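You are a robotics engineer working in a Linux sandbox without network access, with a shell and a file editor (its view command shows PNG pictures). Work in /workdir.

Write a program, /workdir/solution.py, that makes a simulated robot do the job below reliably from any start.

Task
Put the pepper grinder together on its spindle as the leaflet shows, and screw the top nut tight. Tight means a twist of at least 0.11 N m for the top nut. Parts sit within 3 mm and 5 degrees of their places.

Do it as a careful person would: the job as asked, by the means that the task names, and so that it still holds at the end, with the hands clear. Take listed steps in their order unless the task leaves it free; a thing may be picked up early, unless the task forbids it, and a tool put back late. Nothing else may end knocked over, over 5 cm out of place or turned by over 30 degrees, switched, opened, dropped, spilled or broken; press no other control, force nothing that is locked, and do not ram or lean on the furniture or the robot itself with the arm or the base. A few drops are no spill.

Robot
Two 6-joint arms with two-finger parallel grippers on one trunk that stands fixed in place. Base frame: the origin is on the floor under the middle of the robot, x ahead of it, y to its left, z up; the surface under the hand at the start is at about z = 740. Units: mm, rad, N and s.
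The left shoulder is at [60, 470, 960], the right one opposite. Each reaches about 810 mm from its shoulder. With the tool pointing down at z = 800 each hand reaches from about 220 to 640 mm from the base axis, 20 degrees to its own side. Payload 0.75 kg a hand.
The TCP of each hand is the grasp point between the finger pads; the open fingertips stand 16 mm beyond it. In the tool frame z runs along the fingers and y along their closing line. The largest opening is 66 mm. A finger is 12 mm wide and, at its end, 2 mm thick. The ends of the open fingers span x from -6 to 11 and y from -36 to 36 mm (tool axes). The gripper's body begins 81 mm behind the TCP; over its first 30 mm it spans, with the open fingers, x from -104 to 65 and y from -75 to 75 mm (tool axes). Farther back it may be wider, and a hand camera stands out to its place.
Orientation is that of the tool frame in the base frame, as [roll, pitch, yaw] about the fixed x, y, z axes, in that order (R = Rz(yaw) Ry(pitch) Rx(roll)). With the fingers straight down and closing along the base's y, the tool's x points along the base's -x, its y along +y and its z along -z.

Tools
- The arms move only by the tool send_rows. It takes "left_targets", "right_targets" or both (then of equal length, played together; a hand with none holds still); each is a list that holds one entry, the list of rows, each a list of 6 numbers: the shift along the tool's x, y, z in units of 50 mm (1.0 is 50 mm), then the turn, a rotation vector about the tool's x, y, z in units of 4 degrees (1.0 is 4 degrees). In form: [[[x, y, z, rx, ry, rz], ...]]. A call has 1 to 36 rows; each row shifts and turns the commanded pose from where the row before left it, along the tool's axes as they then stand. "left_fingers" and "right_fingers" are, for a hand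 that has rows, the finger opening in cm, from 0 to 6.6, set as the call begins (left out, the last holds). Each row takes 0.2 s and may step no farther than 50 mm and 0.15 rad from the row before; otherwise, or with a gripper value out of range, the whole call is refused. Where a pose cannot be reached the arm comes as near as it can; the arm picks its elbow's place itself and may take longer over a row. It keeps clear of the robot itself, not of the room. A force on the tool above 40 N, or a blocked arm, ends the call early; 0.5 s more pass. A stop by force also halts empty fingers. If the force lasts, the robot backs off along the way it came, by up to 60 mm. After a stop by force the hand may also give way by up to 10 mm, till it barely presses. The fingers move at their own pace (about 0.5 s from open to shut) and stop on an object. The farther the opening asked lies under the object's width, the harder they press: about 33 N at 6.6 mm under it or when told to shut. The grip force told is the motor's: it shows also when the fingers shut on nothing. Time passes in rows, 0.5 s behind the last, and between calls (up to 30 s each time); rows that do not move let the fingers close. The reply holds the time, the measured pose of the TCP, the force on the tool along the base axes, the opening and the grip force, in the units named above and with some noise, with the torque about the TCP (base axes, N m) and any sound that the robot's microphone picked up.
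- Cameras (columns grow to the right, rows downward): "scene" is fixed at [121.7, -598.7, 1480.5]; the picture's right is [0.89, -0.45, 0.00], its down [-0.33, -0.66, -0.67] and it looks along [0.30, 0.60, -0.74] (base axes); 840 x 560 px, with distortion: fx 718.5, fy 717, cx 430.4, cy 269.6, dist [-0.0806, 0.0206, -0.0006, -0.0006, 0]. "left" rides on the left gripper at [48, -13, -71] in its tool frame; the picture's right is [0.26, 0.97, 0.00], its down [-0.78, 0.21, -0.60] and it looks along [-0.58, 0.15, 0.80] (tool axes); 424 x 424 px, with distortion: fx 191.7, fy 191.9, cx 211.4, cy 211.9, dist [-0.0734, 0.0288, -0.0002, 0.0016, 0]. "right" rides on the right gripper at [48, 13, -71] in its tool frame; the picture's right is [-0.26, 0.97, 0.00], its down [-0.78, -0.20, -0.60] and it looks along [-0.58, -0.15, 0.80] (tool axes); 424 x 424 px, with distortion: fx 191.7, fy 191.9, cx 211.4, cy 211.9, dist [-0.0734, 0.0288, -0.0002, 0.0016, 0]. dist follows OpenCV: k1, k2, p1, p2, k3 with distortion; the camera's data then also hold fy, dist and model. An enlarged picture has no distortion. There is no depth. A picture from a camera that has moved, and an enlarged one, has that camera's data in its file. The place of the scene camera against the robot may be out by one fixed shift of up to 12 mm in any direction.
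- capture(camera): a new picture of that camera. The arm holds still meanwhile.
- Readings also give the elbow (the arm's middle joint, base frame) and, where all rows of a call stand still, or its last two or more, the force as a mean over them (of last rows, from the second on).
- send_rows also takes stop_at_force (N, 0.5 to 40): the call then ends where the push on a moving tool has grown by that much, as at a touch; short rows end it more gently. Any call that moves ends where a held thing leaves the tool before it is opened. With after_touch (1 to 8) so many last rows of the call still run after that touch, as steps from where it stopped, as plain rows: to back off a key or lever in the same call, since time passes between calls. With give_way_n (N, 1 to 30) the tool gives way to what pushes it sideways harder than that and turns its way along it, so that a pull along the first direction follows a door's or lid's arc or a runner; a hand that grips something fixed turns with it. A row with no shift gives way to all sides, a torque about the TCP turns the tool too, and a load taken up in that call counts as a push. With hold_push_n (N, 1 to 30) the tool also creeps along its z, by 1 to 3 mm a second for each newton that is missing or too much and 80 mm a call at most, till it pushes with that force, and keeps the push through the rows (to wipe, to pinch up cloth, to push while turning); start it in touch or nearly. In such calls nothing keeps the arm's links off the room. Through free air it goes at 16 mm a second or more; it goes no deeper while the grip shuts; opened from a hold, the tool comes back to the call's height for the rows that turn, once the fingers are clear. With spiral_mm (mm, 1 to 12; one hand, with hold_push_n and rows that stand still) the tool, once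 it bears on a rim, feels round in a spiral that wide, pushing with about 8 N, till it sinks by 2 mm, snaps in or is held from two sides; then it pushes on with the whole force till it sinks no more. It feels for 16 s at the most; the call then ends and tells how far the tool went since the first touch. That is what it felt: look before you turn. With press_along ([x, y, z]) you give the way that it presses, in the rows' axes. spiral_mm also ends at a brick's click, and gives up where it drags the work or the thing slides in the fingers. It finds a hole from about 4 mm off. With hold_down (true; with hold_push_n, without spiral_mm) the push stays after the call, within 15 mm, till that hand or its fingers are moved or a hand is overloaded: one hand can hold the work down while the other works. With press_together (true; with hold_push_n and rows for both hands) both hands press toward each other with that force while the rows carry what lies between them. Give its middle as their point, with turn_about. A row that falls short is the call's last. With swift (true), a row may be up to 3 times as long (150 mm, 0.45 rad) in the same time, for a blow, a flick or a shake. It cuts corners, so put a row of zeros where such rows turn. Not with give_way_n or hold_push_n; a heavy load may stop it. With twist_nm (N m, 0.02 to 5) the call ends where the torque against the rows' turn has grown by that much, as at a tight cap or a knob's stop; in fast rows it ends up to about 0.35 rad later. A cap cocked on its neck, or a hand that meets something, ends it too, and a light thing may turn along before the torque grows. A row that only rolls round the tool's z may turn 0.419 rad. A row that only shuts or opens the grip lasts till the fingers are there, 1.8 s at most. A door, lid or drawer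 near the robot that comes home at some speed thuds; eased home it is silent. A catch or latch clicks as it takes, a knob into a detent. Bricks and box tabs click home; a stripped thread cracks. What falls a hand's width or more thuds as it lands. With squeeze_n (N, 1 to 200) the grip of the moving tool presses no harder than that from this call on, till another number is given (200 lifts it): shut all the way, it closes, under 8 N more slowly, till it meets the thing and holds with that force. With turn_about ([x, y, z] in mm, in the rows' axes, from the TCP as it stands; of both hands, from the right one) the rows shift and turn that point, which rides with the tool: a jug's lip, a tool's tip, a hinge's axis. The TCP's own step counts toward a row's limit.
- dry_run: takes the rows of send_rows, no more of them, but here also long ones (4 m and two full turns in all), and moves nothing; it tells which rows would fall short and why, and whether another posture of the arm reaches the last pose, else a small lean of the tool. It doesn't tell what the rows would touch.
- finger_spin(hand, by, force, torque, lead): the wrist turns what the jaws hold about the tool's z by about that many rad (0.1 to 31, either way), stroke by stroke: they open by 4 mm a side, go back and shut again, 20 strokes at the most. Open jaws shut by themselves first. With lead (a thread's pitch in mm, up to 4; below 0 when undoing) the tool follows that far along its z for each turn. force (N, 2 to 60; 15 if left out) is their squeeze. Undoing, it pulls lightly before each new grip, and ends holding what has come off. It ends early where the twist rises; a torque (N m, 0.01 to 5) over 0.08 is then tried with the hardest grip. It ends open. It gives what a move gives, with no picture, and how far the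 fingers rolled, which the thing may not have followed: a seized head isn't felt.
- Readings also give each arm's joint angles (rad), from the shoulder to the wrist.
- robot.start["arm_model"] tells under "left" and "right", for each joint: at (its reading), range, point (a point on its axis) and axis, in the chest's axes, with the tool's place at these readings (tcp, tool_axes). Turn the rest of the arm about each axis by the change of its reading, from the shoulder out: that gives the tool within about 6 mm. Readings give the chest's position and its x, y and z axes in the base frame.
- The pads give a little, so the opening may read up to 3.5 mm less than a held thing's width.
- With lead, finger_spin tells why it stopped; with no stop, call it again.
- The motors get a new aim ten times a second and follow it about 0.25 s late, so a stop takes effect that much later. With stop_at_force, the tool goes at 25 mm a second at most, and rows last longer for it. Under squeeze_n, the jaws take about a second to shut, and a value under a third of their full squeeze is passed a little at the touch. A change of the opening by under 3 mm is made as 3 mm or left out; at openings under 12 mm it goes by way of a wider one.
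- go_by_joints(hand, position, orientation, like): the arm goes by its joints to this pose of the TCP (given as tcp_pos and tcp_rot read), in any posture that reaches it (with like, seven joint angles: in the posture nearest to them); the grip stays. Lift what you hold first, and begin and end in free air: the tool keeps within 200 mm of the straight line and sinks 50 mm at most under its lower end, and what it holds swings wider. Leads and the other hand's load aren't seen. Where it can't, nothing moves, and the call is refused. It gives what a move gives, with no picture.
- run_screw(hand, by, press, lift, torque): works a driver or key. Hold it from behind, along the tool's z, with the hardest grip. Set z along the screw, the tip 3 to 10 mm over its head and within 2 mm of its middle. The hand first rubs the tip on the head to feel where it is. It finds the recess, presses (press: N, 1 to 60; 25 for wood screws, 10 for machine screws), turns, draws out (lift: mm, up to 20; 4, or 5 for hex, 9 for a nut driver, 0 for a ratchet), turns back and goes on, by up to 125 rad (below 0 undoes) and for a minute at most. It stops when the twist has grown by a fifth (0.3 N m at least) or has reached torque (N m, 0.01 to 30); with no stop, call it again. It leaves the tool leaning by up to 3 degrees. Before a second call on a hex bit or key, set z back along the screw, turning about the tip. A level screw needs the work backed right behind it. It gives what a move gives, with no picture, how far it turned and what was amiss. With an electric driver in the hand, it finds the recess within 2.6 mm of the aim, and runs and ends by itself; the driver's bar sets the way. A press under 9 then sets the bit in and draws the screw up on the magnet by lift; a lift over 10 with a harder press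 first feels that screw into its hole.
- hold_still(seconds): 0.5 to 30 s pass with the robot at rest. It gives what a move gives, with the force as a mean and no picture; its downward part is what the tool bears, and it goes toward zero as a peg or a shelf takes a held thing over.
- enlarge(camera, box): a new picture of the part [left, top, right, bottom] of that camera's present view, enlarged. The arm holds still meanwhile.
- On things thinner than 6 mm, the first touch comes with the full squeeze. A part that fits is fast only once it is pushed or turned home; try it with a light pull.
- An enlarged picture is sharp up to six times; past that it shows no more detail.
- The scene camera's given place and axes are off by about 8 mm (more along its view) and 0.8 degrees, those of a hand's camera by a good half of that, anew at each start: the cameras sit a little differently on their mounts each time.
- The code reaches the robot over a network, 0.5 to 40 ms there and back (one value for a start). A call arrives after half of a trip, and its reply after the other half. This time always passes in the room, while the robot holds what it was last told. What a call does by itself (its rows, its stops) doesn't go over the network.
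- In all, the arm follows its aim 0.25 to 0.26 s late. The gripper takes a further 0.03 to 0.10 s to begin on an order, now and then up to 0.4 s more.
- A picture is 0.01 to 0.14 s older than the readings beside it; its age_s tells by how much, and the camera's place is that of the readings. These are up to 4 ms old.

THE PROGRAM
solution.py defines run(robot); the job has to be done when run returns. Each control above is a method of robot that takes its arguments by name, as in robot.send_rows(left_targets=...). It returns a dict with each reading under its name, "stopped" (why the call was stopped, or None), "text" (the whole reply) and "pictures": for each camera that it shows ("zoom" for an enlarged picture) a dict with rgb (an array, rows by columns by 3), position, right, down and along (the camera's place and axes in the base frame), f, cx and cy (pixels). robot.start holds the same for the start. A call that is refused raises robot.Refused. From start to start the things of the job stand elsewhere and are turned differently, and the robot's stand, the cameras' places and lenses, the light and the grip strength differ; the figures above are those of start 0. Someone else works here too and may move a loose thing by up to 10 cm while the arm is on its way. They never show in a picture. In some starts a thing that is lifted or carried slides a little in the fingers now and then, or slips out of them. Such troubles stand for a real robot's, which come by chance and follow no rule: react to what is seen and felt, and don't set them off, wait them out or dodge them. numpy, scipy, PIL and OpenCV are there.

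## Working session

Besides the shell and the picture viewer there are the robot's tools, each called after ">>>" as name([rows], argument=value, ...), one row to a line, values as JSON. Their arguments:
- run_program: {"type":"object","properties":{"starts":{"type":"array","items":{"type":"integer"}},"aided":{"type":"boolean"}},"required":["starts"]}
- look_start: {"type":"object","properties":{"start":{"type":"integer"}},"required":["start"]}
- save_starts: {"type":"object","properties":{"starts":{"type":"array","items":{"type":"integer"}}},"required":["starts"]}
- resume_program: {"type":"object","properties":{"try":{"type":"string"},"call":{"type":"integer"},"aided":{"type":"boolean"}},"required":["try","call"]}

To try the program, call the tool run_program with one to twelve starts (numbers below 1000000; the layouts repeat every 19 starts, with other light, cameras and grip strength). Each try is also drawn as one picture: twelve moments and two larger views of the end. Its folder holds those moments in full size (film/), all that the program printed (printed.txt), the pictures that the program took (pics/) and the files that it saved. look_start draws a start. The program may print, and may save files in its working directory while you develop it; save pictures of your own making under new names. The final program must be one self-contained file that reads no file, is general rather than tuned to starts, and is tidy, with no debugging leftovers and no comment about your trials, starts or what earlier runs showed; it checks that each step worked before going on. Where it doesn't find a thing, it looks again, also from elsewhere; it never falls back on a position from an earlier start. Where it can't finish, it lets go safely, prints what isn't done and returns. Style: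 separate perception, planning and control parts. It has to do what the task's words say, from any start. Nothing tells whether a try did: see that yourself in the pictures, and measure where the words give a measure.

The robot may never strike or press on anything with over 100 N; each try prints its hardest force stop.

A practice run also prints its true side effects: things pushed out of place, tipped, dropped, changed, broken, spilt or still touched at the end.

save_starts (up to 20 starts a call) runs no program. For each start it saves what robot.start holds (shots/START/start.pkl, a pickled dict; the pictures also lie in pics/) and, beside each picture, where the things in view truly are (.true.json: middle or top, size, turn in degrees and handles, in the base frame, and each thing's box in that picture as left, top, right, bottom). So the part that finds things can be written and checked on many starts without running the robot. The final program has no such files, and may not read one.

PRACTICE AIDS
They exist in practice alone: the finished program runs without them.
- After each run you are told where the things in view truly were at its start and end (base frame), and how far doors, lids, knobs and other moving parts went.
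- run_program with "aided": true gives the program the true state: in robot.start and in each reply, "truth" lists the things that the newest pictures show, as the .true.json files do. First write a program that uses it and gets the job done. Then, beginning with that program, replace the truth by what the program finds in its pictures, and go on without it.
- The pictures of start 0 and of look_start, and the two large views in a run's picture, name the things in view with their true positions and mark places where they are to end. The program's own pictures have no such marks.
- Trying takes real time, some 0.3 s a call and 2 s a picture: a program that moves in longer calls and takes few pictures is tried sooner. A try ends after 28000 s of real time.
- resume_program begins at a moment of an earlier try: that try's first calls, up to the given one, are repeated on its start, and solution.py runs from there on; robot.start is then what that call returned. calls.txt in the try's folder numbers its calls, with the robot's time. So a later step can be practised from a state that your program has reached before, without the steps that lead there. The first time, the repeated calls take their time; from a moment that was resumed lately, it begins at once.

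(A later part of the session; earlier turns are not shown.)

View /workdir/runs/028_start2/film.png

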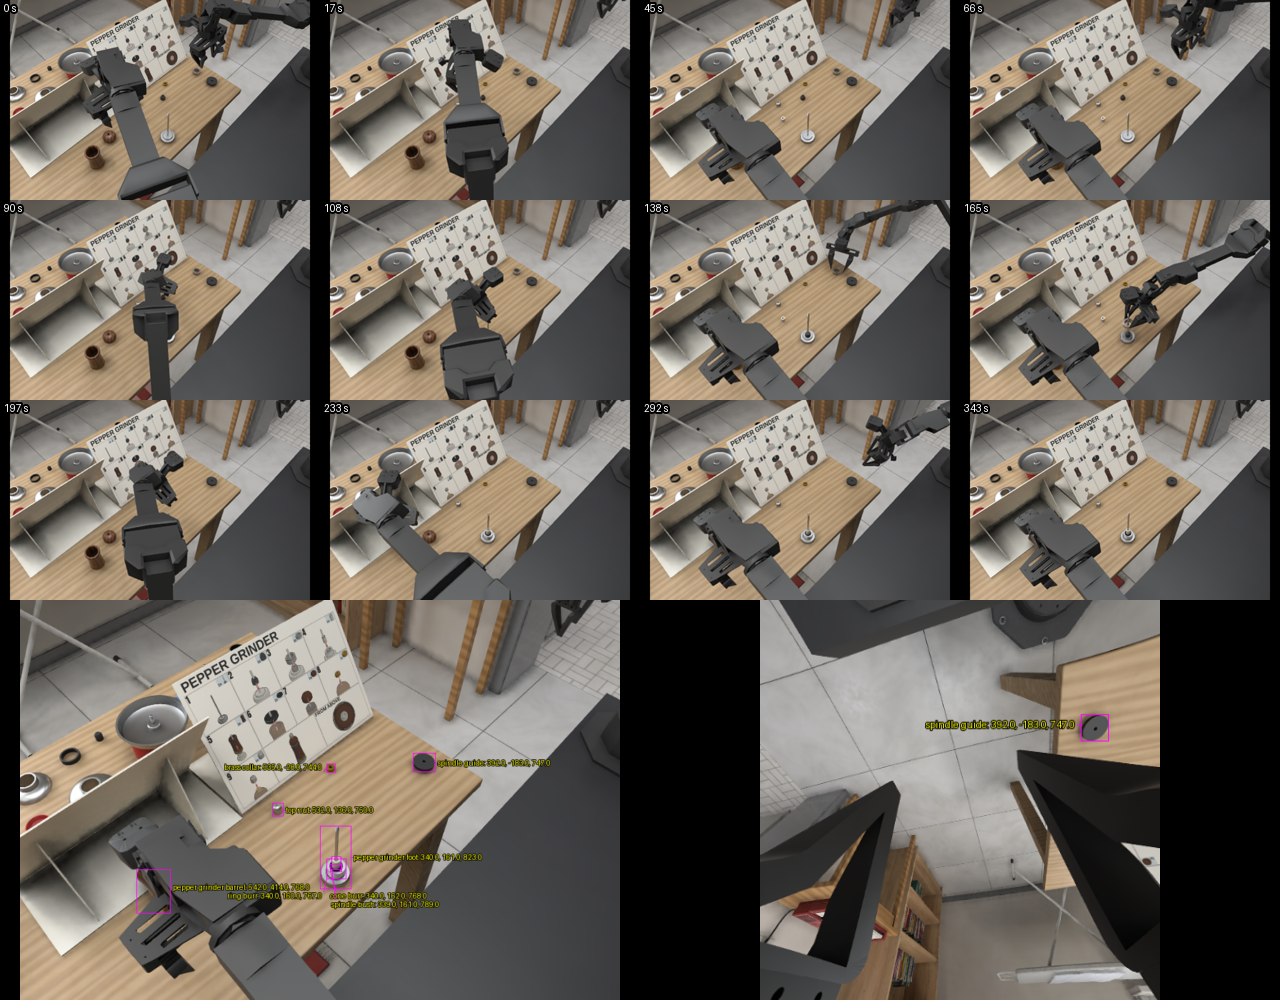

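```bash
cd /workdir && cat dev/slides.py; python3 dev/slides.py 028; for s in 14 0; do echo "== $s"; grep -B7 -A8 "slipped out" runs/028_start$s/out.txt | grep -v locate_threaded | cut -c1-200; grep FOUND runs/028_start$s/out.txt; done
```

```text
import sys,re,glob,numpy as np
for d in sorted(sum([glob.glob('runs/%s_start*'%r) for r in sys.argv[1:]],[])):
    try: L=open(d+'/out.txt').read().split('\n')
    except: continue
    last=None; name=None; out=[]
    for i,l in enumerate(L):
        m=re.match(r'(\d+)\s+hold \[(.*?)\] \[(.*?)\]',l)
        if m:
            v=np.array(m[2].split()+m[3].split(),float)
            p=re.match(r'\d+ PICKED (\w+) (\w+) tilt (\d+)',L[i+1])
            if p:
                name=p[1]; pad=dict(foot=0,cone=14.5,ring=13,bush=10,barrel=3,guide=14,head=10,collar=15.5,nut=13)[name]
                last=np.array([0 if name=='nut' else 2,0.3,pad,-float(p[3]),0])
            dd=v-last
            if np.linalg.norm(dd[:3])>(2.2 if p else 1.2) or abs(dd[3])>3: out.append('%s@%s%s %s'%(name,m[1],'*' if p else '',dd[[0,2,3]].round(1)))
            last=v
        if 'left the tool' in l and 'STOPPED' in l: out.append('DROP %s@%s'%(name,l.split()[0]))
    print(d[5:],'; '.join(out))
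028_start0 cone@165* [-1.3 -2.1  1.3]; collar@431* [-3.2  1.6 -1.3]; DROP collar@432; collar@493 [-2.3 -2.3  5.3]
028_start14 foot@133 [11.8 14.2  0.2]; DROP foot@151; barrel@344 [1.5 3.4 0.8]; head@421 [ 1.1  3.  -3.5]; collar@463 [-0.2  1.2 -1.3]
028_start2 DROP barrel@279
028_start3 barrel@351 [-0.6  0.1 -4. ]; barrel@360 [-0.5 -0.  -3.3]; barrel@379 [-0.7 -0.1 -3.6]; barrel@415* [-0.9 -0.8 -4.4]; barrel@496 [-0.7  0.8  4.2]; guide@559* [-0.5 -0.6  4.9]
028_start5 
028_start9 
== 14
146       l take rows 4 [466.47 367.29 769.26] miss [-0.45  0.23  1.98] [-0.  -0.1 -0.3] F [ 3. -1.  4.] op 42.5
147       l settle rows 5 [465.23 368.65 757.07] miss [-1.69  1.59 -2.21] [-0.1  0.4  0.4] F [-4. -0.  6.] op 42.5
148       l settle rows 5 [464.68 366.99 758.88] miss [-2.24 -0.08 -0.39] [0.  0.4 0.1] F [-6.  2.  5.] op 42.5
149       l settle rows 5 [465.95 366.36 758.07] miss [-0.97 -0.71 -1.2 ] [ 0.1  0.1 -0.3] F [-7. -0.  5.] op 42.5
150       l take rows 2 [467.28 367.42 757.6 ] miss [ 0.35  0.36 -1.68] [ 0.4 -0.2 -0.1] F [-9. -1.  5.] op 20.6
151    STOPPED send_rows stopped in row 6 (left hand): the held thing left the tool; the commanded pose is now the measured one
151       l pick rows 6 [466.3  368.22 789.27] miss [ -0.63   1.16 -10.  ] [0.5 0.9 0.3] F [-4. -0.  0.] op 0.0
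152 PRINT Setback: the cone burr slipped out of the fingers
152 SNAP cone
153       l find rows 11 [463.96 367.64 948.5 ] miss [ -2.34  -0.59 -11.5 ] [-0.3  1.1 -0.1] F [ 1. -1. -8.] op 0.0
154       l go rows 10 [410.41 389.01 957.7 ] miss [ 0.46  0.49 -2.3 ] [0.  0.2 0.1] F [10. -1. -2.] op 65.8
156 FOUND cone [  0.     0.     1.   468.36 364.99 740.  ] ([469.0, 369.0, 749.0], 0)
157       l go rows 22 [465.58 366.05 809.34] miss [-1.25  2.34  1.84] [ 0.  -0.   0.6] F [-8.  3.  4.] op 42.7
159     locate look_at cone 0.78 [469.23 364.71 747.96] d [ 0.87 -0.28 -1.04] tilt 0.2
160       l take rows 4 [467.12 363.81 767.27] miss [-0.58  0.39 -1.19] [ 0.1  0.2 -0.3] F [-8.  2.  4.] op 42.7
161       l settle rows 5 [469.45 362.12 762.78] miss [ 1.75 -1.3   2.32] [-0.1 -0.2 -0.2] F [-6.  2.  5.] op 42.7
156 FOUND cone [  0.     0.     1.   468.36 364.99 740.  ] ([469.0, 369.0, 749.0], 0)
361 FOUND guide [  0.     0.     1.   479.9  -13.23 740.  ] ([483.0, -10.0, 747.0], 0)
== 0
431     locate measure_hold collar 0.83 [537.64  22.06 764.64] d [ 2.6  -1.91 -0.07] tilt 1.0
431     hold [-1.17  0.2  17.11] [-36.27   0.07]
431 PICKED collar left tilt 35 yaw -40 grip at [-1.17  0.2  17.11] axis [-0.59  0.   -0.81] ([533.0, 27.0, 748.0], 19)
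432    STOPPED send_rows stopped in row 1 (left hand): the held thing left the tool; the commanded pose is now the measured one
432       l go rows 12 [525.31  25.47 784.85] miss [ 144.31  133.19 -162.77] [ 1.6  1.3 19.7] F [-2.  2.  1.] op 0.0
432 PRINT Setback: the left hand was stopped on its way
432 SNAP collar
432 PRINT Setback: the brass collar slipped out of the fingers
432 SNAP collar
433       l find rows 11 [524.34  26.16 943.29] miss [ -0.96   0.69 -16.71] [0.9 1.  0.1] F [ 2. -2. -7.] op 0.0
434       l go rows 6 [479.42  64.17 948.51] miss [  0.07   0.14 -11.49] [0.6 0.7 0.1] F [ 2. -2. -5.] op 65.8
436 FOUND collar [  0.     0.     1.   532.02  27.47 740.  ] ([531.0, 29.0, 744.0], 0)
437       l go rows 9 [525.54  26.56 805.21] miss [-0.55 -1.95  5.29] [-0.1  0.  -0.1] F [-10.  13.   3.] op 39.8
439     locate look_at collar 0.72 [532.52  27.58 743.13] d [ 0.5   0.11 -0.87] tilt 0.1
440       l take rows 4 [527.18  27.61 768.64] miss [ 0.59 -1.02  1.59] [-0.5 -0.1 -0.1] F [-5.  6.  4.] op 39.8
441       l settle rows 5 [526.44  31.36 756.8 ] miss [-0.16  2.73 -2.25] [0.5 0.1 0.1] F [-10.  11.   6.] op 39.7
436 FOUND collar [  0.     0.     1.   532.02  27.47 740.  ] ([531.0, 29.0, 744.0], 0)
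```

```bash
cd /workdir && grep -v "rows\|locate\|hold\|true\|ROLL\|SNAP" runs/028_start3/out.txt | cut -c1-200 | tail -n +4
```

```text
149 PICKED cone right tilt 30 yaw -40 grip at [ 2.69  0.41 14.14] axis [-0.5   0.   -0.86] ([335.0, -277.0, 782.0], 1)
159   TIP [ 455.34 -103.58  906.19] ([451.0, -107.0, 823.0], 0)
172   ENTER cone True
173   LOWER cone False 126.5
174     heard: thud
177 SEAT cone 0.72 [ 0.27 -0.36 -0.26] ([452.0, -107.0, 768.0], 0) ([452.0, -107.0, 823.0], 0)
187 PICKED ring left tilt 35 yaw -90 grip at [ 1.94  0.22 12.12] axis [-0.58 -0.   -0.82] ([451.0, 137.0, 775.0], 0)
197   TIP [ 456.91 -108.03  905.8 ] ([452.0, -107.0, 823.0], 0)
213   ENTER ring True
224   LOWER ring True -0.3
230 SEAT ring 0.20 [ -0.17  -1.25 133.  ] ([450.0, -107.0, 767.0], 0) ([452.0, -107.0, 823.0], 0)
230 PRINT Setback: the ring burr is not seen on the spindle
235 SEAT ring 0.60 [-3.56  3.66 -0.91] ([450.0, -107.0, 767.0], 0) ([452.0, -107.0, 823.0], 0)
235 FOUND ring [0. 0. 1. 0. 0. 0.] ([450.0, -107.0, 767.0], 0)
246 PICKED bush right tilt 30 yaw 10 grip at [1.38 0.37 9.75] axis [-0.5  -0.   -0.87] ([344.0, -23.0, 778.0], 1)
256   TIP [ 455.03 -103.54  906.95] ([452.0, -107.0, 823.0], 0)
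267   ENTER bush True
268   LOWER bush False 115.3
272 SEAT bush 0.67 [ 0.16 -0.48  0.84] ([452.0, -107.0, 789.0], 0) ([452.0, -107.0, 823.0], 0)
275 PRINT Setback: the barrel is not where it was
280 SEAT barrel 0.12 [-2.36  0.58 -0.58] ([364.0, 179.0, 787.0], 0) ([452.0, -107.0, 823.0], 0)
285 FOUND barrel [  0.     0.     1.   366.76 178.69 740.  ] ([364.0, 179.0, 787.0], 0)
294 PICKED barrel left tilt 0 yaw -40 grip at [1.66 0.2  2.18] axis [ 0.02  0.   -1.  ] ([359.0, 183.0, 813.0], 1)
315 PICKED barrel right tilt 20 yaw 60 grip at [2.36 0.26 3.22] axis [-0.34  0.   -0.94] ([326.0, 8.0, 806.0], 1)
325   TIP [ 454.89 -103.32  906.66] ([452.0, -107.0, 823.0], 0)
332   ENTER barrel True
341   LOWER barrel True 0.6
347   LOWER barrel False 6.4
356   LOWER barrel False 7.0
365   LOWER barrel False 7.0
375   LOWER barrel False 8.2
381   LOWER barrel False 6.9
385   LOWER barrel False 17.0
393 SEAT barrel 0.33 [ 1.88  2.16 21.86] ([453.0, -105.0, 822.0], 4) ([443.0, -114.0, 823.0], 0)
393 PRINT Setback: the barrel hangs over its seat
396 PRINT Setback: the barrel is not where it was
401 SEAT barrel 0.28 [-0.79  1.53 16.26] ([453.0, -105.0, 822.0], 4) ([443.0, -114.0, 823.0], 0)
406 SEAT barrel 0.71 [-1.14 -0.4  19.68] ([453.0, -105.0, 822.0], 4) ([443.0, -114.0, 823.0], 0)
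406 FOUND barrel [   0.06    0.05    1.    453.84 -104.31  773.68] ([453.0, -105.0, 822.0], 4)
415 PICKED barrel right tilt 20 yaw 70 grip at [1.12 0.04 2.22] axis [-0.41 -0.04 -0.91] ([452.0, -105.0, 974.0], 7)
420 PRINT Setback: the spindle's tip is not seen
435 FOUND foot [   0.      0.      1.    446.94 -111.55  740.  ] ([443.0, -114.0, 823.0], 0)
455 PICKED barrel right tilt 20 yaw 50 grip at [2.18 0.33 3.4 ] axis [-0.34 -0.   -0.94] ([359.0, -49.0, 808.0], 1)
465   TIP [ 447.39 -110.    906.69] ([443.0, -114.0, 823.0], 0)
476   ENTER barrel True
484   LOWER barrel True 0.2
493   LOWER barrel False 6.6
503   LOWER barrel True 1.3
505   LOWER barrel True 1.5
509 SEAT barrel 0.67 [ 0.51  0.05 -0.34] ([441.0, -116.0, 801.0], 0) ([442.0, -116.0, 823.0], 0)
519 PICKED guide right tilt 20 yaw -0 grip at [ 1.43  0.36 14.35] axis [-0.34  0.   -0.94] ([340.0, -121.0, 774.0], 1)
529   TIP [ 445.31 -112.02  907.1 ] ([442.0, -116.0, 823.0], 0)
540   ENTER guide True
546   LOWER guide False 4.4
550 SEAT guide 0.81 [0.51 0.11 5.14] ([442.0, -116.0, 855.0], 5) ([442.0, -116.0, 823.0], 0)
550 PRINT Setback: the spindle guide hangs over its seat
559 PICKED guide right tilt 20 yaw 10 grip at [ 1.49  0.44 13.4 ] axis [-0.26 -0.03 -0.97] ([439.0, -118.0, 936.0], 4)
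569   TIP [ 445.41 -111.98  907.21] ([442.0, -116.0, 823.0], 0)
583   ENTER guide True
587   LOWER guide True 0.4
591 SEAT guide 0.76 [-0.48 -0.34 -0.7 ] ([441.0, -116.0, 849.0], 0) ([442.0, -116.0, 823.0], 0)
604 PICKED head right tilt 20 yaw 40 grip at [ 2.35  0.42 10.31] axis [-0.33  0.   -0.94] ([405.0, 21.0, 781.0], 0)
614   TIP [ 445.79 -111.85  906.52] ([442.0, -116.0, 823.0], 0)
627   ENTER head True
628   LOWER head False 35.4
633 SEAT head 0.58 [-0.47 -0.54  0.67] ([442.0, -116.0, 873.0], 0) ([442.0, -116.0, 823.0], 0)
643 PICKED collar right tilt 20 yaw 30 grip at [ 1.99  0.34 15.36] axis [-0.35  0.01 -0.94] ([474.0, -7.0, 763.0], 2)
653   TIP [ 445.96 -112.24  906.52] ([442.0, -116.0, 823.0], 0)
663   ENTER collar True
666   LOWER collar True 2.6
670 SEAT collar 0.67 [-0.52 -0.09 -0.7 ] ([441.0, -116.0, 893.0], 0) ([442.0, -116.0, 823.0], 0)
679 PICKED nut right tilt 0 yaw 20 grip at [-0.68  0.29 13.82] axis [-0.   -0.01 -1.  ] ([422.0, -318.0, 778.0], 1)
688   TIP [ 445.14 -111.89  906.83] ([442.0, -116.0, 823.0], 0)
703   ENTER nut True
704     BEAR (5.0,) {} q5 -0.84 [ 446.97 -111.45  923.84] F [5.9, 6.9, 9.6] T [-0.2, 0.4, -0.02] op 19.1 32.9
707   STROKE (6.0, True) False
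711 SEAT nut 0.71 [1.92 0.56 5.66] ([443.0, -114.0, 912.0], 0) ([443.0, -114.0, 823.0], 0)
716   GAP 5.3 rel 358.0
726   GAP 4.7 rel 358.0
736   STROKE (np.float64(4.731838699509126), False) False
742   GAP 3.7 rel 63.0
753   STROKE (np.float64(3.7045670334991883), False) False
759   GAP 3.4 rel 126.0
767   STROKE (np.float64(3.3979495292959427), np.False_) False
773   GAP 2.1 rel 188.0
781   STROKE (np.float64(2.068505064335909), np.False_) False
787   GAP 1.4 rel 252.0
809   STROKE (np.float64(1.4186794391225703), np.False_) False
815   GAP 0.3 rel 315.0
836   STROKE (np.float64(0.32249358103979375), np.False_) False
842   GAP -0.4 rel 17.0
858   STROKE (np.float64(-0.42692871312658554), np.False_) True
864   GAP -0.8 rel 173.0
869 PRINT The grinder is together and its top nut is tight.
869 CPU 56.533010478 MB 312
```

```bash
cd /workdir && awk '$1>=325 && $1<=393' runs/028_start3/out.txt | cut -c1-170; grep -m2 "^1.. left\|^1.. right" runs/028_start3/out.txt
```

```text
325     locate sight_tip tip 0.71 [ 454.73 -103.87  908.19] d [0.24 0.18 0.75] tilt 0.1
325   TIP [ 454.89 -103.32  906.66] ([452.0, -107.0, 823.0], 0)
326       r enter rows 6 [455.17 -99.85 994.95] miss [-0.73  2.93 -7.55] [-0.5  0.6  0.4] F [ 9. 10.  3.] op 49.7
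327       r settle rows 5 [ 455.95 -101.93  993.67] miss [ 0.05  0.85 -0.84] [-0.1  0.1  0.1] F [10. 10.  2.] op 49.7
329     locate measure_hold barrel 0.64 [ 454.92 -102.93  955.58] d [-0.02 -0.    0.04] tilt 0.0
329     hold [2.37 0.24 3.2 ] [-19.63   0.04]
330       r enter rows 2 [ 455.89 -102.17  991.27] miss [-0.04  0.59 -0.2 ] [-0.  0.  0.] F [ 9. 10.  2.] op 49.7
331       r enter rows 1 [ 455.11 -102.77  988.07] miss [-0.82 -0.   -1.39] [-0.2  0.2  0. ] F [9. 9. 2.] op 49.7
332       r enter rows 1 [ 455.16 -102.81  985.98] miss [-0.78 -0.05 -1.49] [-0.1  0.1  0. ] F [10. 10.  2.] op 49.7
332   ENTER barrel True
333       r lower rows 4 [ 455.95 -102.52  978.39] miss [0.02 0.25 6.81] [ 0.4 -0.4 -0.3] F [4. 5. 3.] op 49.7
334       r lower rows 4 [ 455.76 -103.11  968.41] miss [-0.17 -0.35  7.75] [ 0.7 -0.7 -0.3] F [-1.  1.  4.] op 49.7
335       r lower rows 4 [ 455.87 -102.93  953.54] miss [-0.07 -0.16  3.24] [ 0.3 -0.3  0.3] F [0. 1. 4.] op 49.7
336       r lower rows 4 [ 456.38 -103.41  937.92] miss [ 0.45 -0.64  0.68] [ 0.1 -0.   0. ] F [-1. -3.  2.] op 49.7
337       r lower rows 4 [ 457.4  -103.75  923.05] miss [ 1.46 -0.99  0.4 ] [-0.1 -0.2 -0.2] F [1. 0. 3.] op 49.7
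338       r lower rows 4 [ 457.44 -103.33  908.16] miss [ 1.5  -0.56  0.28] [-0.3  0.1 -0. ] F [-0.  0.  5.] op 49.7
339       r lower rows 4 [ 456.25 -103.37  892.19] miss [ 0.31 -0.6  -0.86] [-0.1  0.2 -0.2] F [2. 2. 4.] op 49.7
340       r lower rows 4 [ 456.78 -102.69  878.  ] miss [0.85 0.07 0.46] [ 0.1 -0.2 -0.1] F [1. 1. 3.] op 49.7
341       r lower rows 2 [ 456.06 -102.66  873.4 ] miss [0.13 0.11 0.59] [ 0.  -0.2  0. ] F [1. 1. 3.] op 49.7
341   LOWER barrel True 0.6
343     locate measure_hold barrel 0.71 [ 455.15 -103.67  835.2 ] d [-0.01  0.01 -0.03] tilt 0.0
343     hold [2.39 0.27 3.22] [-19.62   0.05]
344     locate pass_ring base 0.56 [ 455.   -103.89  749.51] d [ 0.11 -0.56  0.01] tilt 0.2
344       true ('foot', 452, -107, 823, 143, 0) ('nut', 428, -315, 750, -94, 0)
345       r settle rows 5 [ 454.89 -102.16  864.38] miss [-1.16  1.21  0.55] [0.2 0.1 0.3] F [1. 1. 4.] op 49.7
346       r settle rows 5 [ 456.02 -102.69  864.3 ] miss [-0.03  0.68  0.46] [-0.  -0.  -0.1] F [1. 1. 4.] op 49.7
347       r lower rows 3 [ 458.52 -101.26  859.28] miss [2.47 2.11 6.44] [ 0.6 -0.7  0.2] F [ 2.  2. 10.] op 49.7
347   LOWER barrel False 6.4
348       r pass_ring rows 5 [ 452.35 -107.36  865.52] miss [ -3.7   -3.99 -20.31] [-1.4  1.5 -0.1] F [ 3.  2. -8.] op 49.7
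350     locate measure_hold barrel 0.29 [ 448.51 -109.81  827.66] d [-1.51 -0.77  0.4 ] tilt 0.2
351     locate measure_hold barrel 0.71 [ 448.34 -109.92  827.5 ] d [-0.24 -0.06  0.3 ] tilt 0.1
351     locate measure_hold barrel 0.71 [ 448.34 -109.92  827.5 ] d [-0.26 -0.06  0.3 ] tilt 0.1
351     locate measure_hold barrel 0.30 [ 448.48 -109.84  827.66] d [-0.34 -0.13  0.41] tilt 0.2
351     hold [1.84 0.19 3.32] [-23.64  -0.82]
351     locate pass_ring base 0.00 [ 454.98 -103.91  749.5 ] d [0. 0. 0.] tilt 0.0
351       true ('foot', 444, -113, 823, 145, 0) ('nut', 428, -315, 750, -94, 0)
352       r settle rows 5 [ 455.14 -106.36  861.1 ] miss [ 0.81 -1.73 -2.68] [-0.4  0.1 -0.1] F [4. 2. 2.] op 49.7
353       r settle rows 5 [ 454.73 -104.28  863.98] miss [0.39 0.35 0.2 ] [ 0.1 -0.1  0.1] F [3. 2. 4.] op 49.7
354       r settle rows 5 [ 453.92 -104.77  863.08] miss [-0.41 -0.14 -0.7 ] [0.1 0.  0. ] F [4. 3. 2.] op 49.7
355       r lower rows 3 [ 455.23 -103.7   860.31] miss [0.9  0.93 7.53] [ 0.5 -0.6  0.1] F [-0. -2.  7.] op 49.7
356       r lower rows 1 [ 456.71 -102.33  859.79] miss [2.38 2.3  7.01] [ 0.7 -1.1  0.2] F [-2. -3. 12.] op 49.7
356   LOWER barrel False 7.0
357       r pass_ring rows 5 [ 449.55 -107.33  864.8 ] miss [ -4.78  -2.7  -20.98] [-1.4  1.7  0.1] F [ 2.  0. -8.] op 49.3
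359     locate measure_hold barrel 0.29 [ 447.32 -109.04  826.68] d [-0.66 -0.45  0.1 ] tilt 0.6
360     locate measure_hold barrel 0.69 [ 446.81 -109.47  826.94] d [-0.21 -0.04  0.29] tilt 0.2
360     locate measure_hold barrel 0.26 [ 447.62 -108.71  826.57] d [-0.12  0.29  0.14] tilt 0.3
360     locate measure_hold barrel 0.30 [ 447.33 -109.04  826.68] d [-0.39 -0.02  0.23] tilt 0.3
360     hold [1.3  0.18 3.28] [-26.9   -0.99]
360     locate pass_ring base 0.00 [ 458.68 -101.86  749.5 ] d [ 4.71  2.89 -0.  ] tilt 0.0
360       true ('foot', 444, -114, 823, 145, 0) ('nut', 428, -315, 750, -94, 0)
361       r settle rows 5 [ 454.63 -105.12  859.83] miss [-0.18 -0.91 -3.69] [-0.3  0.4 -0.1] F [3. 2. 3.] op 49.3
362       r settle rows 5 [ 455.49 -103.9   864.06] miss [0.68 0.31 0.54] [ 0.3 -0.1 -0.3] F [2. 2. 3.] op 49.3
363       r settle rows 5 [ 454.32 -103.74  864.42] miss [-0.49  0.48  0.91] [-0.1 -0.1  0.1] F [3. 1. 4.] op 49.3
364       r lower rows 3 [ 456.6  -102.27  859.54] miss [1.79 1.94 7.02] [ 0.5 -0.8  0.1] F [1. 0. 8.] op 49.3
365       r lower rows 1 [ 456.91 -102.19  859.54] miss [2.1  2.03 7.03] [ 0.5 -0.9  0.1] F [-0. -0. 11.] op 49.3
365   LOWER barrel False 7.0
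366       r pass_ring rows 5 [ 449.2  -107.58  862.59] miss [ -5.61  -3.37 -22.93] [-1.5  1.9  0.3] F [ 1.  2. -8.] op 49.3
368     locate measure_hold barrel 0.44 [ 445.51 -110.27  825.33] d [-2.44 -1.63  0.73] tilt 0.3
369     locate measure_hold barrel 0.73 [ 446.98 -109.38  824.94] d [-0.23 -0.04  0.3 ] tilt 0.2
369     locate measure_hold barrel 0.33 [ 448.67 -108.69  824.13] d [ 0.42 -0.02 -0.12] tilt 0.1
369     locate measure_hold barrel 0.31 [ 448.51 -108.64  824.21] d [ 0.26  0.02 -0.01] tilt 0.1
369     hold [0.82 0.15 3.26] [-29.64  -1.18]
370     locate pass_ring base 0.00 [ 455.68 -102.66  748.79] d [ 0.7   1.25 -0.71] tilt 0.0
370       true ('foot', 443, -114, 823, 145, 0) ('nut', 428, -315, 750, -94, 0)
371       r settle rows 5 [ 451.92 -104.07  859.51] miss [-1.53 -0.59 -3.73] [-0.2  0.6  0.1] F [2. 2. 4.] op 49.3
372       r settle rows 5 [ 453.45 -104.23  863.94] miss [-0.01 -0.75  0.7 ] [-0.1  0.  -0.1] F [-1. -1.  4.] op 49.3
373       r settle rows 5 [ 453.57 -104.04  862.75] miss [ 0.12 -0.56 -0.49] [-0.2  0.1  0. ] F [-1. -1.  4.] op 49.3
374       r settle rows 5 [ 454.07 -103.46  864.25] miss [0.62 0.01 1.01] [-0.  -0.1 -0.1] F [1. 1. 4.] op 49.3
375       r lower rows 3 [ 456.73 -100.74  860.4 ] miss [3.28 2.74 8.16] [ 0.6 -1.1  0.3] F [1. 2. 9.] op 49.3
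375   LOWER barrel False 8.2
376       r pass_ring rows 5 [ 449.07 -107.11  866.75] miss [ -4.38  -3.63 -18.49] [-1.2  1.4  0.4] F [ 2.  1. -8.] op 49.3
378     locate measure_hold barrel 0.26 [ 448.96 -107.27  828.68] d [ 0.11  0.24 -0.44] tilt 0.1
379     locate measure_hold barrel 0.69 [ 447.65 -108.53  829.65] d [-0.24 -0.05  0.29] tilt 0.2
379     locate measure_hold barrel 0.69 [ 447.65 -108.53  829.65] d [-0.2  -0.05  0.29] tilt 0.3
379     locate measure_hold barrel 0.33 [ 450.24 -107.62  828.45] d [ 1.09  0.   -0.47] tilt 0.5
379     hold [0.09 0.14 3.19] [-33.28  -1.24]
379     locate pass_ring base 0.00 [ 459.85 -100.94  749.5 ] d [5.77 1.9  0.  ] tilt 0.0
379       true ('foot', 443, -114, 823, 145, 0) ('nut', 428, -315, 750, -94, 0)
380       r settle rows 5 [ 453.72 -105.22  863.38] miss [-0.03 -0.18  0.66] [-0.1 -0.1  0. ] F [2. 1. 5.] op 49.3
381       r lower rows 3 [ 455.91 -103.37  858.58] miss [2.15 1.67 6.86] [ 0.5 -0.7 -0.2] F [-1. -3.  9.] op 49.3
381   LOWER barrel False 6.9
382       r pass_ring rows 5 [ 450.   -108.02  866.14] miss [ -3.75  -2.98 -18.59] [-1.1  1.2  0.1] F [ 2.  0. -9.] op 49.3
383       r lower rows 4 [ 455.97 -102.34  870.69] miss [ 2.22  2.71 12.16] [ 0.9 -0.8  0.1] F [1. 0. 5.] op 49.3
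384       r lower rows 4 [ 454.92 -103.    858.36] miss [1.17 2.05 7.52] [ 0.8 -0.7  0.1] F [-2. -2.  7.] op 49.3
385       r lower rows 3 [ 457.81 -100.43  857.6 ] miss [ 4.06  4.62 16.87] [ 1.6 -1.7  0.1] F [-7. -7. 17.] op 49.3
385   LOWER barrel False 17.0
386       r let_go rows 2 [ 454.32 -103.9   841.18] miss [0.57 1.15 0.46] [ 0.1 -0.3  0. ] F [ 0. -0.  5.] op 65.9
387       r let_go rows 8 [ 451.41 -107.22  938.52] miss [ -2.34  -2.17 -18.48] [-1.5  1.5 -0.2] F [ 2.  2. -8.] op 65.9
389     locate locate_threaded barrel 0.19 [ 455.88 -100.56  799.74] d [ 0.9   3.35 -1.76] tilt 0.1
390     locate locate_threaded barrel 0.19 [ 455.95 -100.41  798.96] d [ 0.07  0.14 -0.78] tilt 0.3
391     locate locate_threaded barrel 0.32 [ 456.09 -101.88  823.48] d [-0.43 -0.17  0.48] tilt 0.1
392     locate locate_threaded barrel 0.33 [ 456.1  -101.88  823.36] d [-0.23 -0.04  0.09] tilt 0.1
393     locate locate_threaded barrel 0.33 [ 456.1  -101.91  823.35] d [-0.45 -0.24  0.46] tilt 0.1
393 SEAT barrel 0.33 [ 1.88  2.16 21.86] ([453.0, -105.0, 822.0], 4) ([443.0, -114.0, 823.0], 0)
393 PRINT Setback: the barrel hangs over its seat
393 SNAP barrel
135 left [ 0.72  0.06 -0.22 -2.1  -0.89  0.68] [1.2  2.14 9.47]
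135 right [-1.21 -0.02 -0.23  4.07 -0.5   1.15] [-2.32 -2.93  3.26]
```

```bash
cd /workdir && python3 dev/showfit.py 028_start3 a 226:w 230 235 344:w 350 359 && awk '$1>=224 && $1<=235' runs/028_start3/out.txt | cut -c1-170
```

```text
224       l lower rows 1 [ 453.43 -103.94  780.7 ] miss [-0.62 -0.53 -0.35] [-0.3 -0.1 -0. ] F [-2.  2.  3.] op 34.6
224   LOWER ring True -0.3
225       l let_go rows 2 [ 453.71 -103.55  779.1 ] miss [-0.33 -0.14 -1.96] [-0.1 -0.  -0.1] F [ 1. -0. -0.] op 56.5
226       l let_go rows 12 [ 451.64 -105.18  938.36] miss [ -2.41  -1.77 -18.64] [ 1.3  1.2 -0.7] F [-3.  4. -4.] op 56.5
228     locate locate_threaded ring 0.12 [ 456.43 -108.74  766.81] d [-0.48 -0.71 -0.19] tilt 0.0
228     locate locate_threaded ring 0.12 [ 456.26 -109.35  766.11] d [-0.18 -0.61 -0.7 ] tilt 0.6
229     locate locate_threaded ring 0.19 [ 457.25 -109.9   899.4 ] d [ 1.17 -1.92  0.48] tilt 1.0
229     locate locate_threaded ring 0.20 [ 456.58 -109.15  900.  ] d [-0.03 -0.93  2.  ] tilt 1.5
230     locate locate_threaded ring 0.19 [ 457.35 -110.11  907.91] d [ 1.43 -2.28 -1.52] tilt 1.8
230 SEAT ring 0.20 [ -0.17  -1.25 133.  ] ([450.0, -107.0, 767.0], 0) ([452.0, -107.0, 823.0], 0)
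230 PRINT Setback: the ring burr is not seen on the spindle
230 SNAP ring
231       l find rows 3 [448.59 -98.14 933.48] miss [ -1.88   0.25 -26.52] [ 2.3  1.6 -0.3] F [ 4. -6. -5.] op 56.5
232       l go rows 17 [ 282.18  449.69 1048.12] miss [ 2.18 -0.31 -1.88] [-0.8 -0.3 -0.1] F [ 7. -1.  2.] op 56.5
233       r go rows 11 [ 409.69 -149.22  960.62] miss [-1.26 -2.63  0.62] [-0.1  0.2 -0.2] F [-8. -7. -1.] op 65.9
235     locate locate_threaded ring 0.59 [ 453.29 -104.36  766.13] d [-3.62  3.67 -0.87] tilt 0.1
235     locate locate_threaded ring 0.60 [ 453.32 -104.35  766.09] d [ 0.03  0.01 -0.05] tilt 0.2
235 SEAT ring 0.60 [-3.56  3.66 -0.91] ([450.0, -107.0, 767.0], 0) ([452.0, -107.0, 823.0], 0)
235 FOUND ring [0. 0. 1. 0. 0. 0.] ([450.0, -107.0, 767.0], 0)
```

View /workdir/view/a.png

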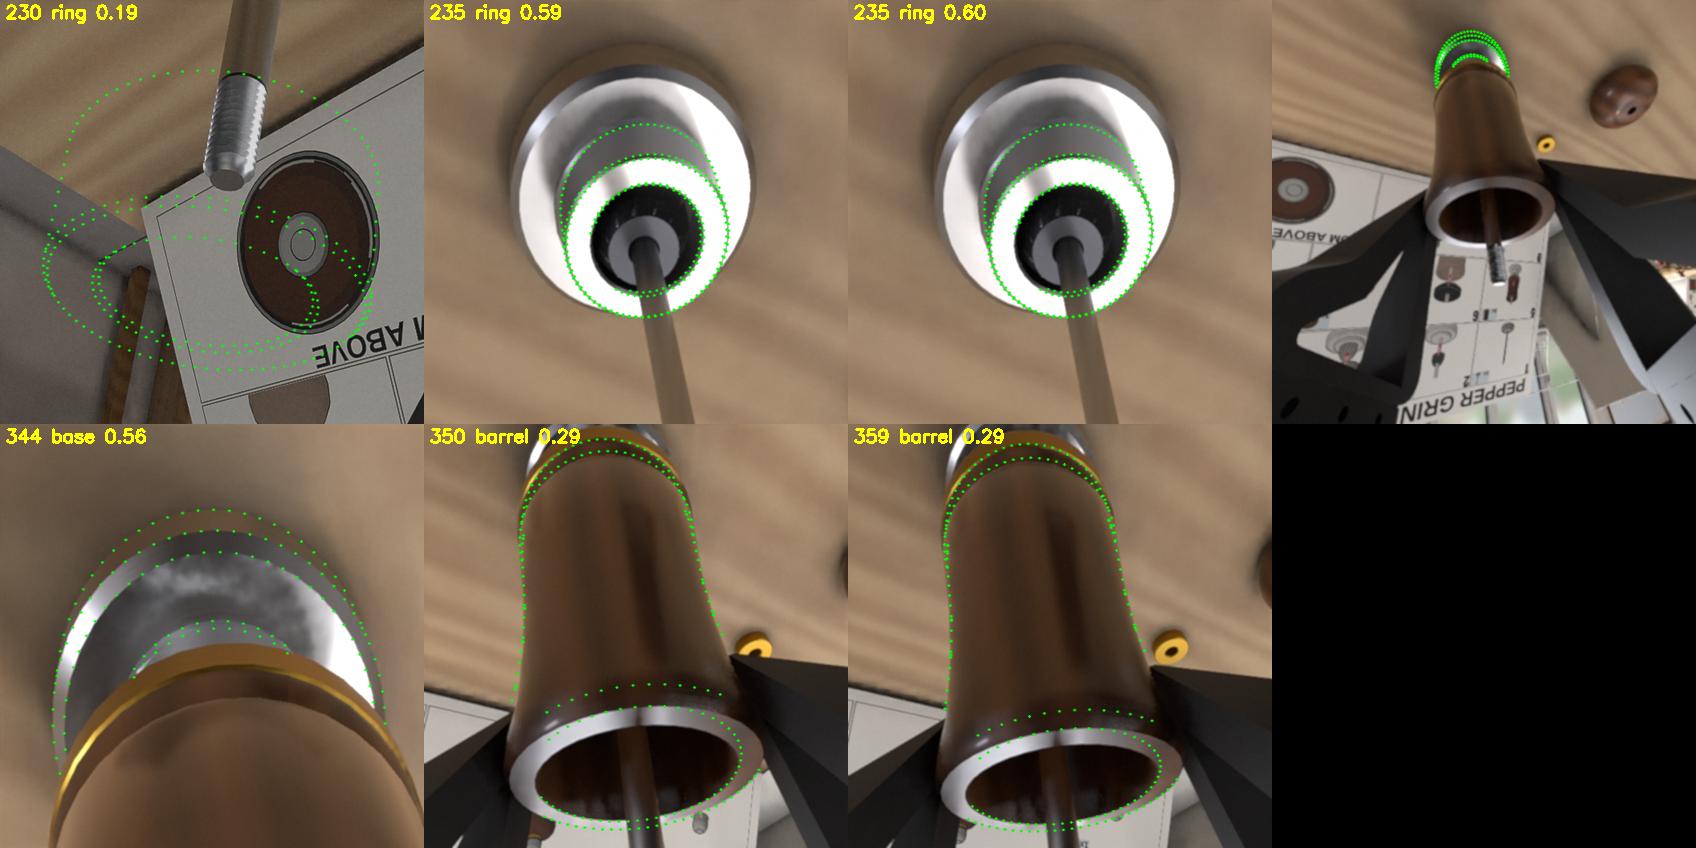

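```bash
cd /workdir && awk '$1>=187 && $1<=224' runs/028_start3/out.txt | cut -c1-170
```

```text
187     locate measure_hold ring 0.84 [455.36 135.65 775.81] d [ 0.23 -0.73  0.57] tilt 0.4
187     hold [ 1.94  0.22 12.12] [-35.17  -0.27]
187 PICKED ring left tilt 35 yaw -90 grip at [ 1.94  0.22 12.12] axis [-0.58 -0.   -0.82] ([451.0, 137.0, 775.0], 0)
188       l go rows 19 [ 416.41 -119.17  948.25] miss [-1.43 -0.22 -0.92] [ 0.2  0.1 -0.3] F [-13.  23.  -4.] op 34.6
190     locate measure_hold ring 0.84 [ 419.3  -123.69  936.01] d [ 0.05 -0.02 -0.03] tilt 0.0
190     hold [ 1.92  0.24 12.16] [-35.16  -0.29]
191     locate sight_tip base 0.78 [ 456.19 -106.47  748.65] d [ 0.84 -2.89 -0.85] tilt 0.3
191       true ('foot', 452, -107, 823, 143, 0) ('nut', 428, -315, 750, -94, 0)
192     locate sight_tip tip 0.75 [ 455.94 -107.49  906.51] d [-0.23 -1.06  0.36] tilt 0.4
193       l go rows 5 [461.27 -94.47 947.29] miss [-1.63 -1.47 -1.68] [ 0.1  0.  -0.1] F [-16.  20.  -6.] op 34.6
195     locate measure_hold ring 0.84 [464.09 -98.9  935.08] d [-0.04  0.03  0.01] tilt 0.0
195     hold [ 1.95  0.23 12.13] [-35.19  -0.28]
196     locate sight_tip base 0.80 [ 456.23 -106.48  748.51] d [ 0.05 -0.05 -0.14] tilt 0.2
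196       true ('foot', 452, -107, 823, 143, 0) ('nut', 428, -315, 750, -94, 0)
197     locate sight_tip tip 0.66 [ 457.14 -108.38  905.5 ] d [ 0.93 -1.93 -0.5 ] tilt 0.1
197   TIP [ 456.91 -108.03  905.8 ] ([452.0, -107.0, 823.0], 0)
198       l enter rows 6 [ 454.62 -104.54  940.14] miss [ 0.56 -1.11  4.3 ] [-0.4 -0.3 -0. ] F [ 0. -1.  4.] op 34.6
199       l settle rows 5 [ 454.32 -103.84  929.02] miss [ 0.26 -0.4   1.18] [0.  0.  0.1] F [ 2. -2.  5.] op 34.6
200       l settle rows 5 [ 453.31 -102.25  919.9 ] miss [-0.75  1.19 -7.94] [0.5 0.4 0.1] F [  8. -10.   3.] op 34.6
201       l settle rows 5 [ 454.44 -103.25  926.01] miss [ 0.38  0.19 -1.83] [0.2 0.1 0. ] F [ 6. -9.  3.] op 34.6
202       l settle rows 5 [ 453.93 -102.77  924.49] miss [-0.13  0.67 -3.35] [0.5 0.3 0. ] F [  7. -11.   2.] op 34.6
203       l settle rows 5 [ 454.35 -103.84  925.72] miss [ 0.29 -0.4  -2.12] [0.1 0.1 0.1] F [  9. -13.   3.] op 34.6
204       l settle rows 5 [ 453.77 -102.95  922.61] miss [-0.29  0.49 -5.23] [ 0.4  0.2 -0.2] F [ 12. -17.   2.] op 34.6
205       l settle rows 5 [ 453.02 -103.05  919.52] miss [-1.04  0.39 -8.32] [ 0.4  0.3 -0.3] F [ 17. -23.   0.] op 34.6
206       l settle rows 5 [ 454.46 -103.23  925.3 ] miss [ 0.4   0.21 -2.54] [0.2 0.1 0.3] F [ 15. -22.   1.] op 34.6
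208     locate measure_hold ring 0.82 [ 457.27 -107.62  912.82] d [ 0.02 -0.04 -0.01] tilt 0.0
208     hold [ 1.92  0.22 12.16] [-35.16  -0.29]
209       l enter rows 1 [ 453.48 -104.14  925.25] miss [-0.57 -0.73  0.4 ] [ 0.   0.2 -0.3] F [ 13. -19.   1.] op 34.6
210       l enter rows 1 [ 453.79 -104.52  925.26] miss [-0.25 -1.11  2.4 ] [-0.1  0.1 -0.3] F [ 13. -19.   1.] op 34.6
211       l enter rows 1 [ 453.35 -104.21  921.65] miss [-0.7  -0.8   0.79] [-0.1  0.1 -0.2] F [ 15. -21.   0.] op 34.6
212       l enter rows 1 [ 453.56 -104.5   921.86] miss [-0.49 -1.09  3.01] [-0.2  0.1 -0.2] F [ 13. -17.   2.] op 34.6
213       l enter rows 1 [ 453.39 -103.89  918.25] miss [-0.65 -0.49  1.4 ] [-0.   0.1 -0.2] F [ 14. -20.   1.] op 34.6
213   ENTER ring True
214       l lower rows 4 [ 454.   -103.99  907.17] miss [-0.05 -0.59  4.48] [-0.3 -0.1 -0.1] F [ 10. -16.   1.] op 34.6
215       l lower rows 3 [ 454.19 -104.18  898.08] miss [ 0.15 -0.78  7.69] [-0.7 -0.4 -0. ] F [  7. -11.   2.] op 34.6
216       l lower rows 3 [ 454.82 -104.32  890.2 ] miss [ 0.78 -0.91 10.15] [-0.8 -0.5 -0.1] F [ 2. -3.  4.] op 34.6
217       l lower rows 3 [ 454.7  -103.23  874.64] miss [0.65 0.18 3.44] [-0.1 -0.1  0. ] F [-0.  0.  3.] op 34.6
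218       l lower rows 3 [ 455.38 -103.02  860.62] miss [1.34 0.39 2.35] [-0.3 -0.3  0.3] F [ 2. -2.  4.] op 34.6
219       l lower rows 4 [ 454.06 -102.68  845.04] miss [0.01 0.73 0.34] [-0.1 -0.  -0.2] F [ 2. -2.  4.] op 34.6
220       l lower rows 4 [ 454.86 -102.82  830.7 ] miss [0.82 0.58 0.8 ] [ 0.2 -0.  -0.1] F [ 1. -1.  3.] op 34.6
221       l lower rows 4 [ 454.01 -103.25  815.48] miss [-0.03  0.15  0.1 ] [ 0.2 -0.1 -0. ] F [ 1. -3.  4.] op 34.6
222       l lower rows 4 [ 454.45 -103.06  801.36] miss [0.41 0.35 0.92] [ 0.1 -0.2  0.2] F [ 2. -3.  4.] op 34.6
223       l lower rows 4 [ 454.01 -103.19  785.45] miss [-0.04  0.22 -0.53] [ 0.  -0.   0.3] F [-1.  0.  4.] op 34.6
224       l lower rows 1 [ 453.43 -103.94  780.7 ] miss [-0.62 -0.53 -0.35] [-0.3 -0.1 -0. ] F [-2.  2.  3.] op 34.6
224   LOWER ring True -0.3
```

```bash
cd /workdir && awk '/SNAP nut/{f=1} f' runs/028_start5/out.txt | grep -v "rows\|ROLL" | cut -c1-170 | head -90
```

```text
494 SNAP nut
497     locate look_at nut 0.51 [ 393.43 -323.65  750.9 ] d [0.26 0.52 0.9 ] tilt 0.0
506     locate measure_hold nut 0.61 [ 387.75 -325.14  780.21] d [0.01 0.45 0.43] tilt 0.3
506     hold [-1.03  0.42 12.27] [-0.24 -0.02]
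506 PICKED nut right tilt 0 yaw 20 grip at [-1.03  0.42 12.27] axis [-0. -0. -1.] ([385.0, -326.0, 779.0], 1)
509     locate measure_hold nut 0.77 [370.58 -35.   936.77] d [ 0.02  0.01 -0.03] tilt 0.1
509     hold [-1.05  0.41 12.29] [-0.31 -0.1 ]
510     locate sight_tip head 0.49 [329.46 -17.93 873.37] d [1.06 0.53 0.37] tilt 0.0
510       true ('foot', 326, -19, 823, 57, 0) ('nut', 367, -36, 937, 16, 1)
511     locate sight_tip tip 0.61 [329.08 -18.06 907.48] d [-0.37 -0.12  0.12] tilt 0.2
514     locate measure_hold nut 0.73 [331.11  -1.29 937.12] d [-0.03 -0.01  0.05] tilt 0.1
514     hold [-1.03  0.42 12.25] [-0.26 -0.03]
515     locate sight_tip head 0.47 [329.06 -17.95 873.81] d [-0.39 -0.01  0.45] tilt 0.0
515       true ('foot', 326, -19, 823, 57, 0) ('nut', 328, -2, 937, 16, 1)
516     locate sight_tip tip 0.53 [328.51 -18.13 908.7 ] d [-0.55 -0.17  0.88] tilt 0.1
516   TIP [329.01 -18.03 907.33] ([326.0, -19.0, 823.0], 0)
521     locate measure_hold nut 0.70 [328.86 -17.61 919.55] d [-0.04 -0.02  0.07] tilt 0.3
521     hold [-0.99  0.45 12.18] [ 0.01 -0.17]
528   ENTER nut False
531     locate measure_hold nut 0.76 [370.46 -32.47 937.8 ] d [ 0.01 -0.    0.02] tilt 0.2
531     hold [-1.    0.44 12.16] [ 0.09 -0.01]
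532     locate sight_tip head 0.51 [329.48 -17.98 873.61] d [0.47 0.05 0.61] tilt 0.1
532       true ('foot', 326, -19, 823, 57, 0) ('nut', 367, -34, 937, 16, 1)
533     locate sight_tip tip 0.63 [329.11 -18.28 908.42] d [-0.34 -0.29  0.81] tilt 0.1
536     locate measure_hold nut 0.76 [331.66  -0.43 937.1 ] d [-0.01 -0.01  0.02] tilt 0.1
536     hold [-0.99  0.44 12.14] [0.13 0.04]
537     locate sight_tip head 0.48 [329.1  -17.95 873.48] d [-0.35  0.04 -0.13] tilt 0.0
537       true ('foot', 326, -19, 823, 57, 0) ('nut', 328, -2, 937, 16, 1)
538     locate sight_tip tip 0.57 [328.48 -18.14 908.63] d [-0.61 -0.18  1.15] tilt 0.2
538   TIP [328.96 -18.02 907.47] ([326.0, -19.0, 823.0], 0)
545     locate measure_hold nut 0.71 [329.84 -17.91 919.15] d [ 0.57  0.53 -0.71] tilt 0.3
545     hold [-1.77  0.33 12.85] [ 0.43 -0.03]
552     locate measure_hold nut 0.72 [329.   -18.11 920.46] d [-0.02 -0.04  0.07] tilt 0.3
552     hold [-1.73  0.32 12.78] [0.57 0.25]
558   ENTER nut True
559     BEAR (5.0,) {} q5 0.08 [329.23 -19.27 923.17] F [4.2, 7.0, 9.4] T [-0.27, 0.24, -0.02] op 19.4 33.2
560   STROKE (6.0, True) False
564     locate locate_threaded nut 0.37 [329.68 -20.07 909.28] d [ 0.73 -2.04  2.28] tilt 0.1
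564     locate locate_threaded nut 0.60 [329.76 -18.78 912.59] d [0.07 1.28 3.31] tilt 0.4
564 SEAT nut 0.60 [ 0.8  -0.81  5.59] ([326.0, -19.0, 912.0], 0) ([326.0, -19.0, 823.0], 0)
564 SNAP None
568     locate sight_nut head 0.59 [329.77 -18.82 872.83] d [ 0.81 -0.8  -0.17] tilt 0.0
568       true ('foot', 326, -19, 823, 57, 0) ('nut', 326, -19, 912, -123, 0)
569     locate sight_nut nut 0.37 [328.32 -19.45 908.97] d [-1.44 -0.63 -0.86] tilt 0.1
569   GAP 2.1 rel 180.0
572     locate steady all 0.68 [329.93 -19.93 818.95] d [ 0.16 -1.11  0.62] tilt 0.2
579     locate sight_nut head 0.47 [329.54 -18.59 873.81] d [-0.23  0.23  0.98] tilt 0.1
579       true ('foot', 326, -19, 823, 57, 0) ('nut', 326, -19, 912, -123, 0)
579     locate sight_nut nut 0.26 [329.22 -18.91 911.54] d [-0.32 -0.34  1.6 ] tilt 0.1
582 PRINT Setback: the top nut is not seen on the spindle
582 SNAP nut
586     locate locate_threaded nut 0.38 [330.29 -16.76 910.38] d [0.76 1.81 2.57] tilt 0.1
586     locate locate_threaded nut 0.71 [329.04 -18.83 912.26] d [-1.25 -2.06  1.88] tilt 0.2
586 SEAT nut 0.71 [-0.45 -0.26  4.46] ([326.0, -19.0, 912.0], 0) ([326.0, -19.0, 823.0], 0)
586 FOUND nut [0. 0. 1. 0. 0. 0.] ([326.0, -19.0, 912.0], 0)
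589     locate sight_nut head 0.55 [329.78 -18.78 872.6 ] d [ 0.25 -0.21 -1.21] tilt 0.0
589       true ('foot', 326, -19, 823, 57, 0) ('nut', 326, -19, 912, -123, 0)
589     locate sight_nut nut 0.41 [328.87 -19.01 911.44] d [-0.91 -0.23  1.84] tilt 0.1
589   GAP 4.8 rel 180.0
592     locate steady all 0.61 [329.84 -20.01 818.95] d [ 0.06 -1.23  0.85] tilt 0.3
599     locate sight_nut head 0.43 [330.04 -18.62 873.45] d [0.25 0.17 0.85] tilt 0.0
599       true ('foot', 326, -19, 823, 57, 0) ('nut', 326, -19, 912, -123, 0)
600     locate sight_nut nut 0.53 [329.2  -18.87 912.75] d [-0.84 -0.27  0.46] tilt 0.1
600   GAP 5.3 rel 180.0
606     BEAR (5.0,) {} q5 -2.67 [329.54 -18.47 921.38] F [-2.4, -2.5, 4.3] T [0.32, -0.26, 0.03] op 19.4 33.1
609   STROKE (np.float64(5.305738340741186), np.True_) False
614     locate sight_nut head 0.47 [329.8  -18.77 873.54] d [-0.24 -0.16  0.09] tilt 0.1
614       true ('foot', 326, -19, 823, 57, 0) ('nut', 326, -19, 912, -70, 0)
615     locate sight_nut nut 0.40 [329.81 -18.75 912.42] d [ 0.01 -0.01 -0.42] tilt 0.0
615   GAP 4.9 rel 233.0
621     BEAR (5.0,) {} q5 -2.59 [330.33 -18.08 923.57] F [2.4, 3.4, 8.2] T [-0.15, 0.04, 0.04] op 19.9 33.1
623   STROKE (np.float64(4.881543263413278), np.True_) False
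628     locate sight_nut head 0.50 [329.56 -18.75 874.26] d [-0.24 -0.    0.72] tilt 0.0
628       true ('foot', 326, -18, 823, 56, 0) ('nut', 326, -18, 911, -9, 0)
629     locate sight_nut nut 0.37 [330.07 -18.77 911.39] d [ 0.51 -0.02 -1.75] tilt 0.0
629   GAP 3.1 rel 295.0
638   STROKE (np.float64(3.131172363068572), np.False_) False
643     locate sight_nut head 0.49 [329.61 -18.76 874.14] d [ 0.05 -0.01 -0.12] tilt 0.0
643       true ('foot', 326, -19, 823, 56, 0) ('nut', 326, -19, 910, 55, 0)
644     locate sight_nut nut 0.29 [329.96 -18.47 910.45] d [ 0.36  0.3  -0.83] tilt 0.1
647 PRINT Setback: the top nut is not seen on the spindle
647 SNAP nut
652     locate locate_threaded nut 0.69 [329.39 -18.32 910.12] d [-0.21  0.45  1.97] tilt 0.0
652     locate locate_threaded nut 0.71 [329.4 -18.3 910.1] d [ 0.    0.02 -0.02] tilt 0.2
652 SEAT nut 0.71 [-0.17  0.49  1.95] ([326.0, -19.0, 910.0], 0) ([326.0, -19.0, 823.0], 0)
652 FOUND nut [0. 0. 1. 0. 0. 0.] ([326.0, -19.0, 910.0], 0)
655     locate sight_nut head 0.58 [329.46 -18.59 872.54] d [-0.14  0.18 -1.6 ] tilt 0.0
655       true ('foot', 326, -19, 823, 56, 0) ('nut', 326, -19, 910, 55, 0)
655     locate sight_nut nut 0.53 [329.43 -18.32 910.47] d [-0.03  0.28  0.92] tilt 0.1
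655   GAP 3.9 rel 359.0
```

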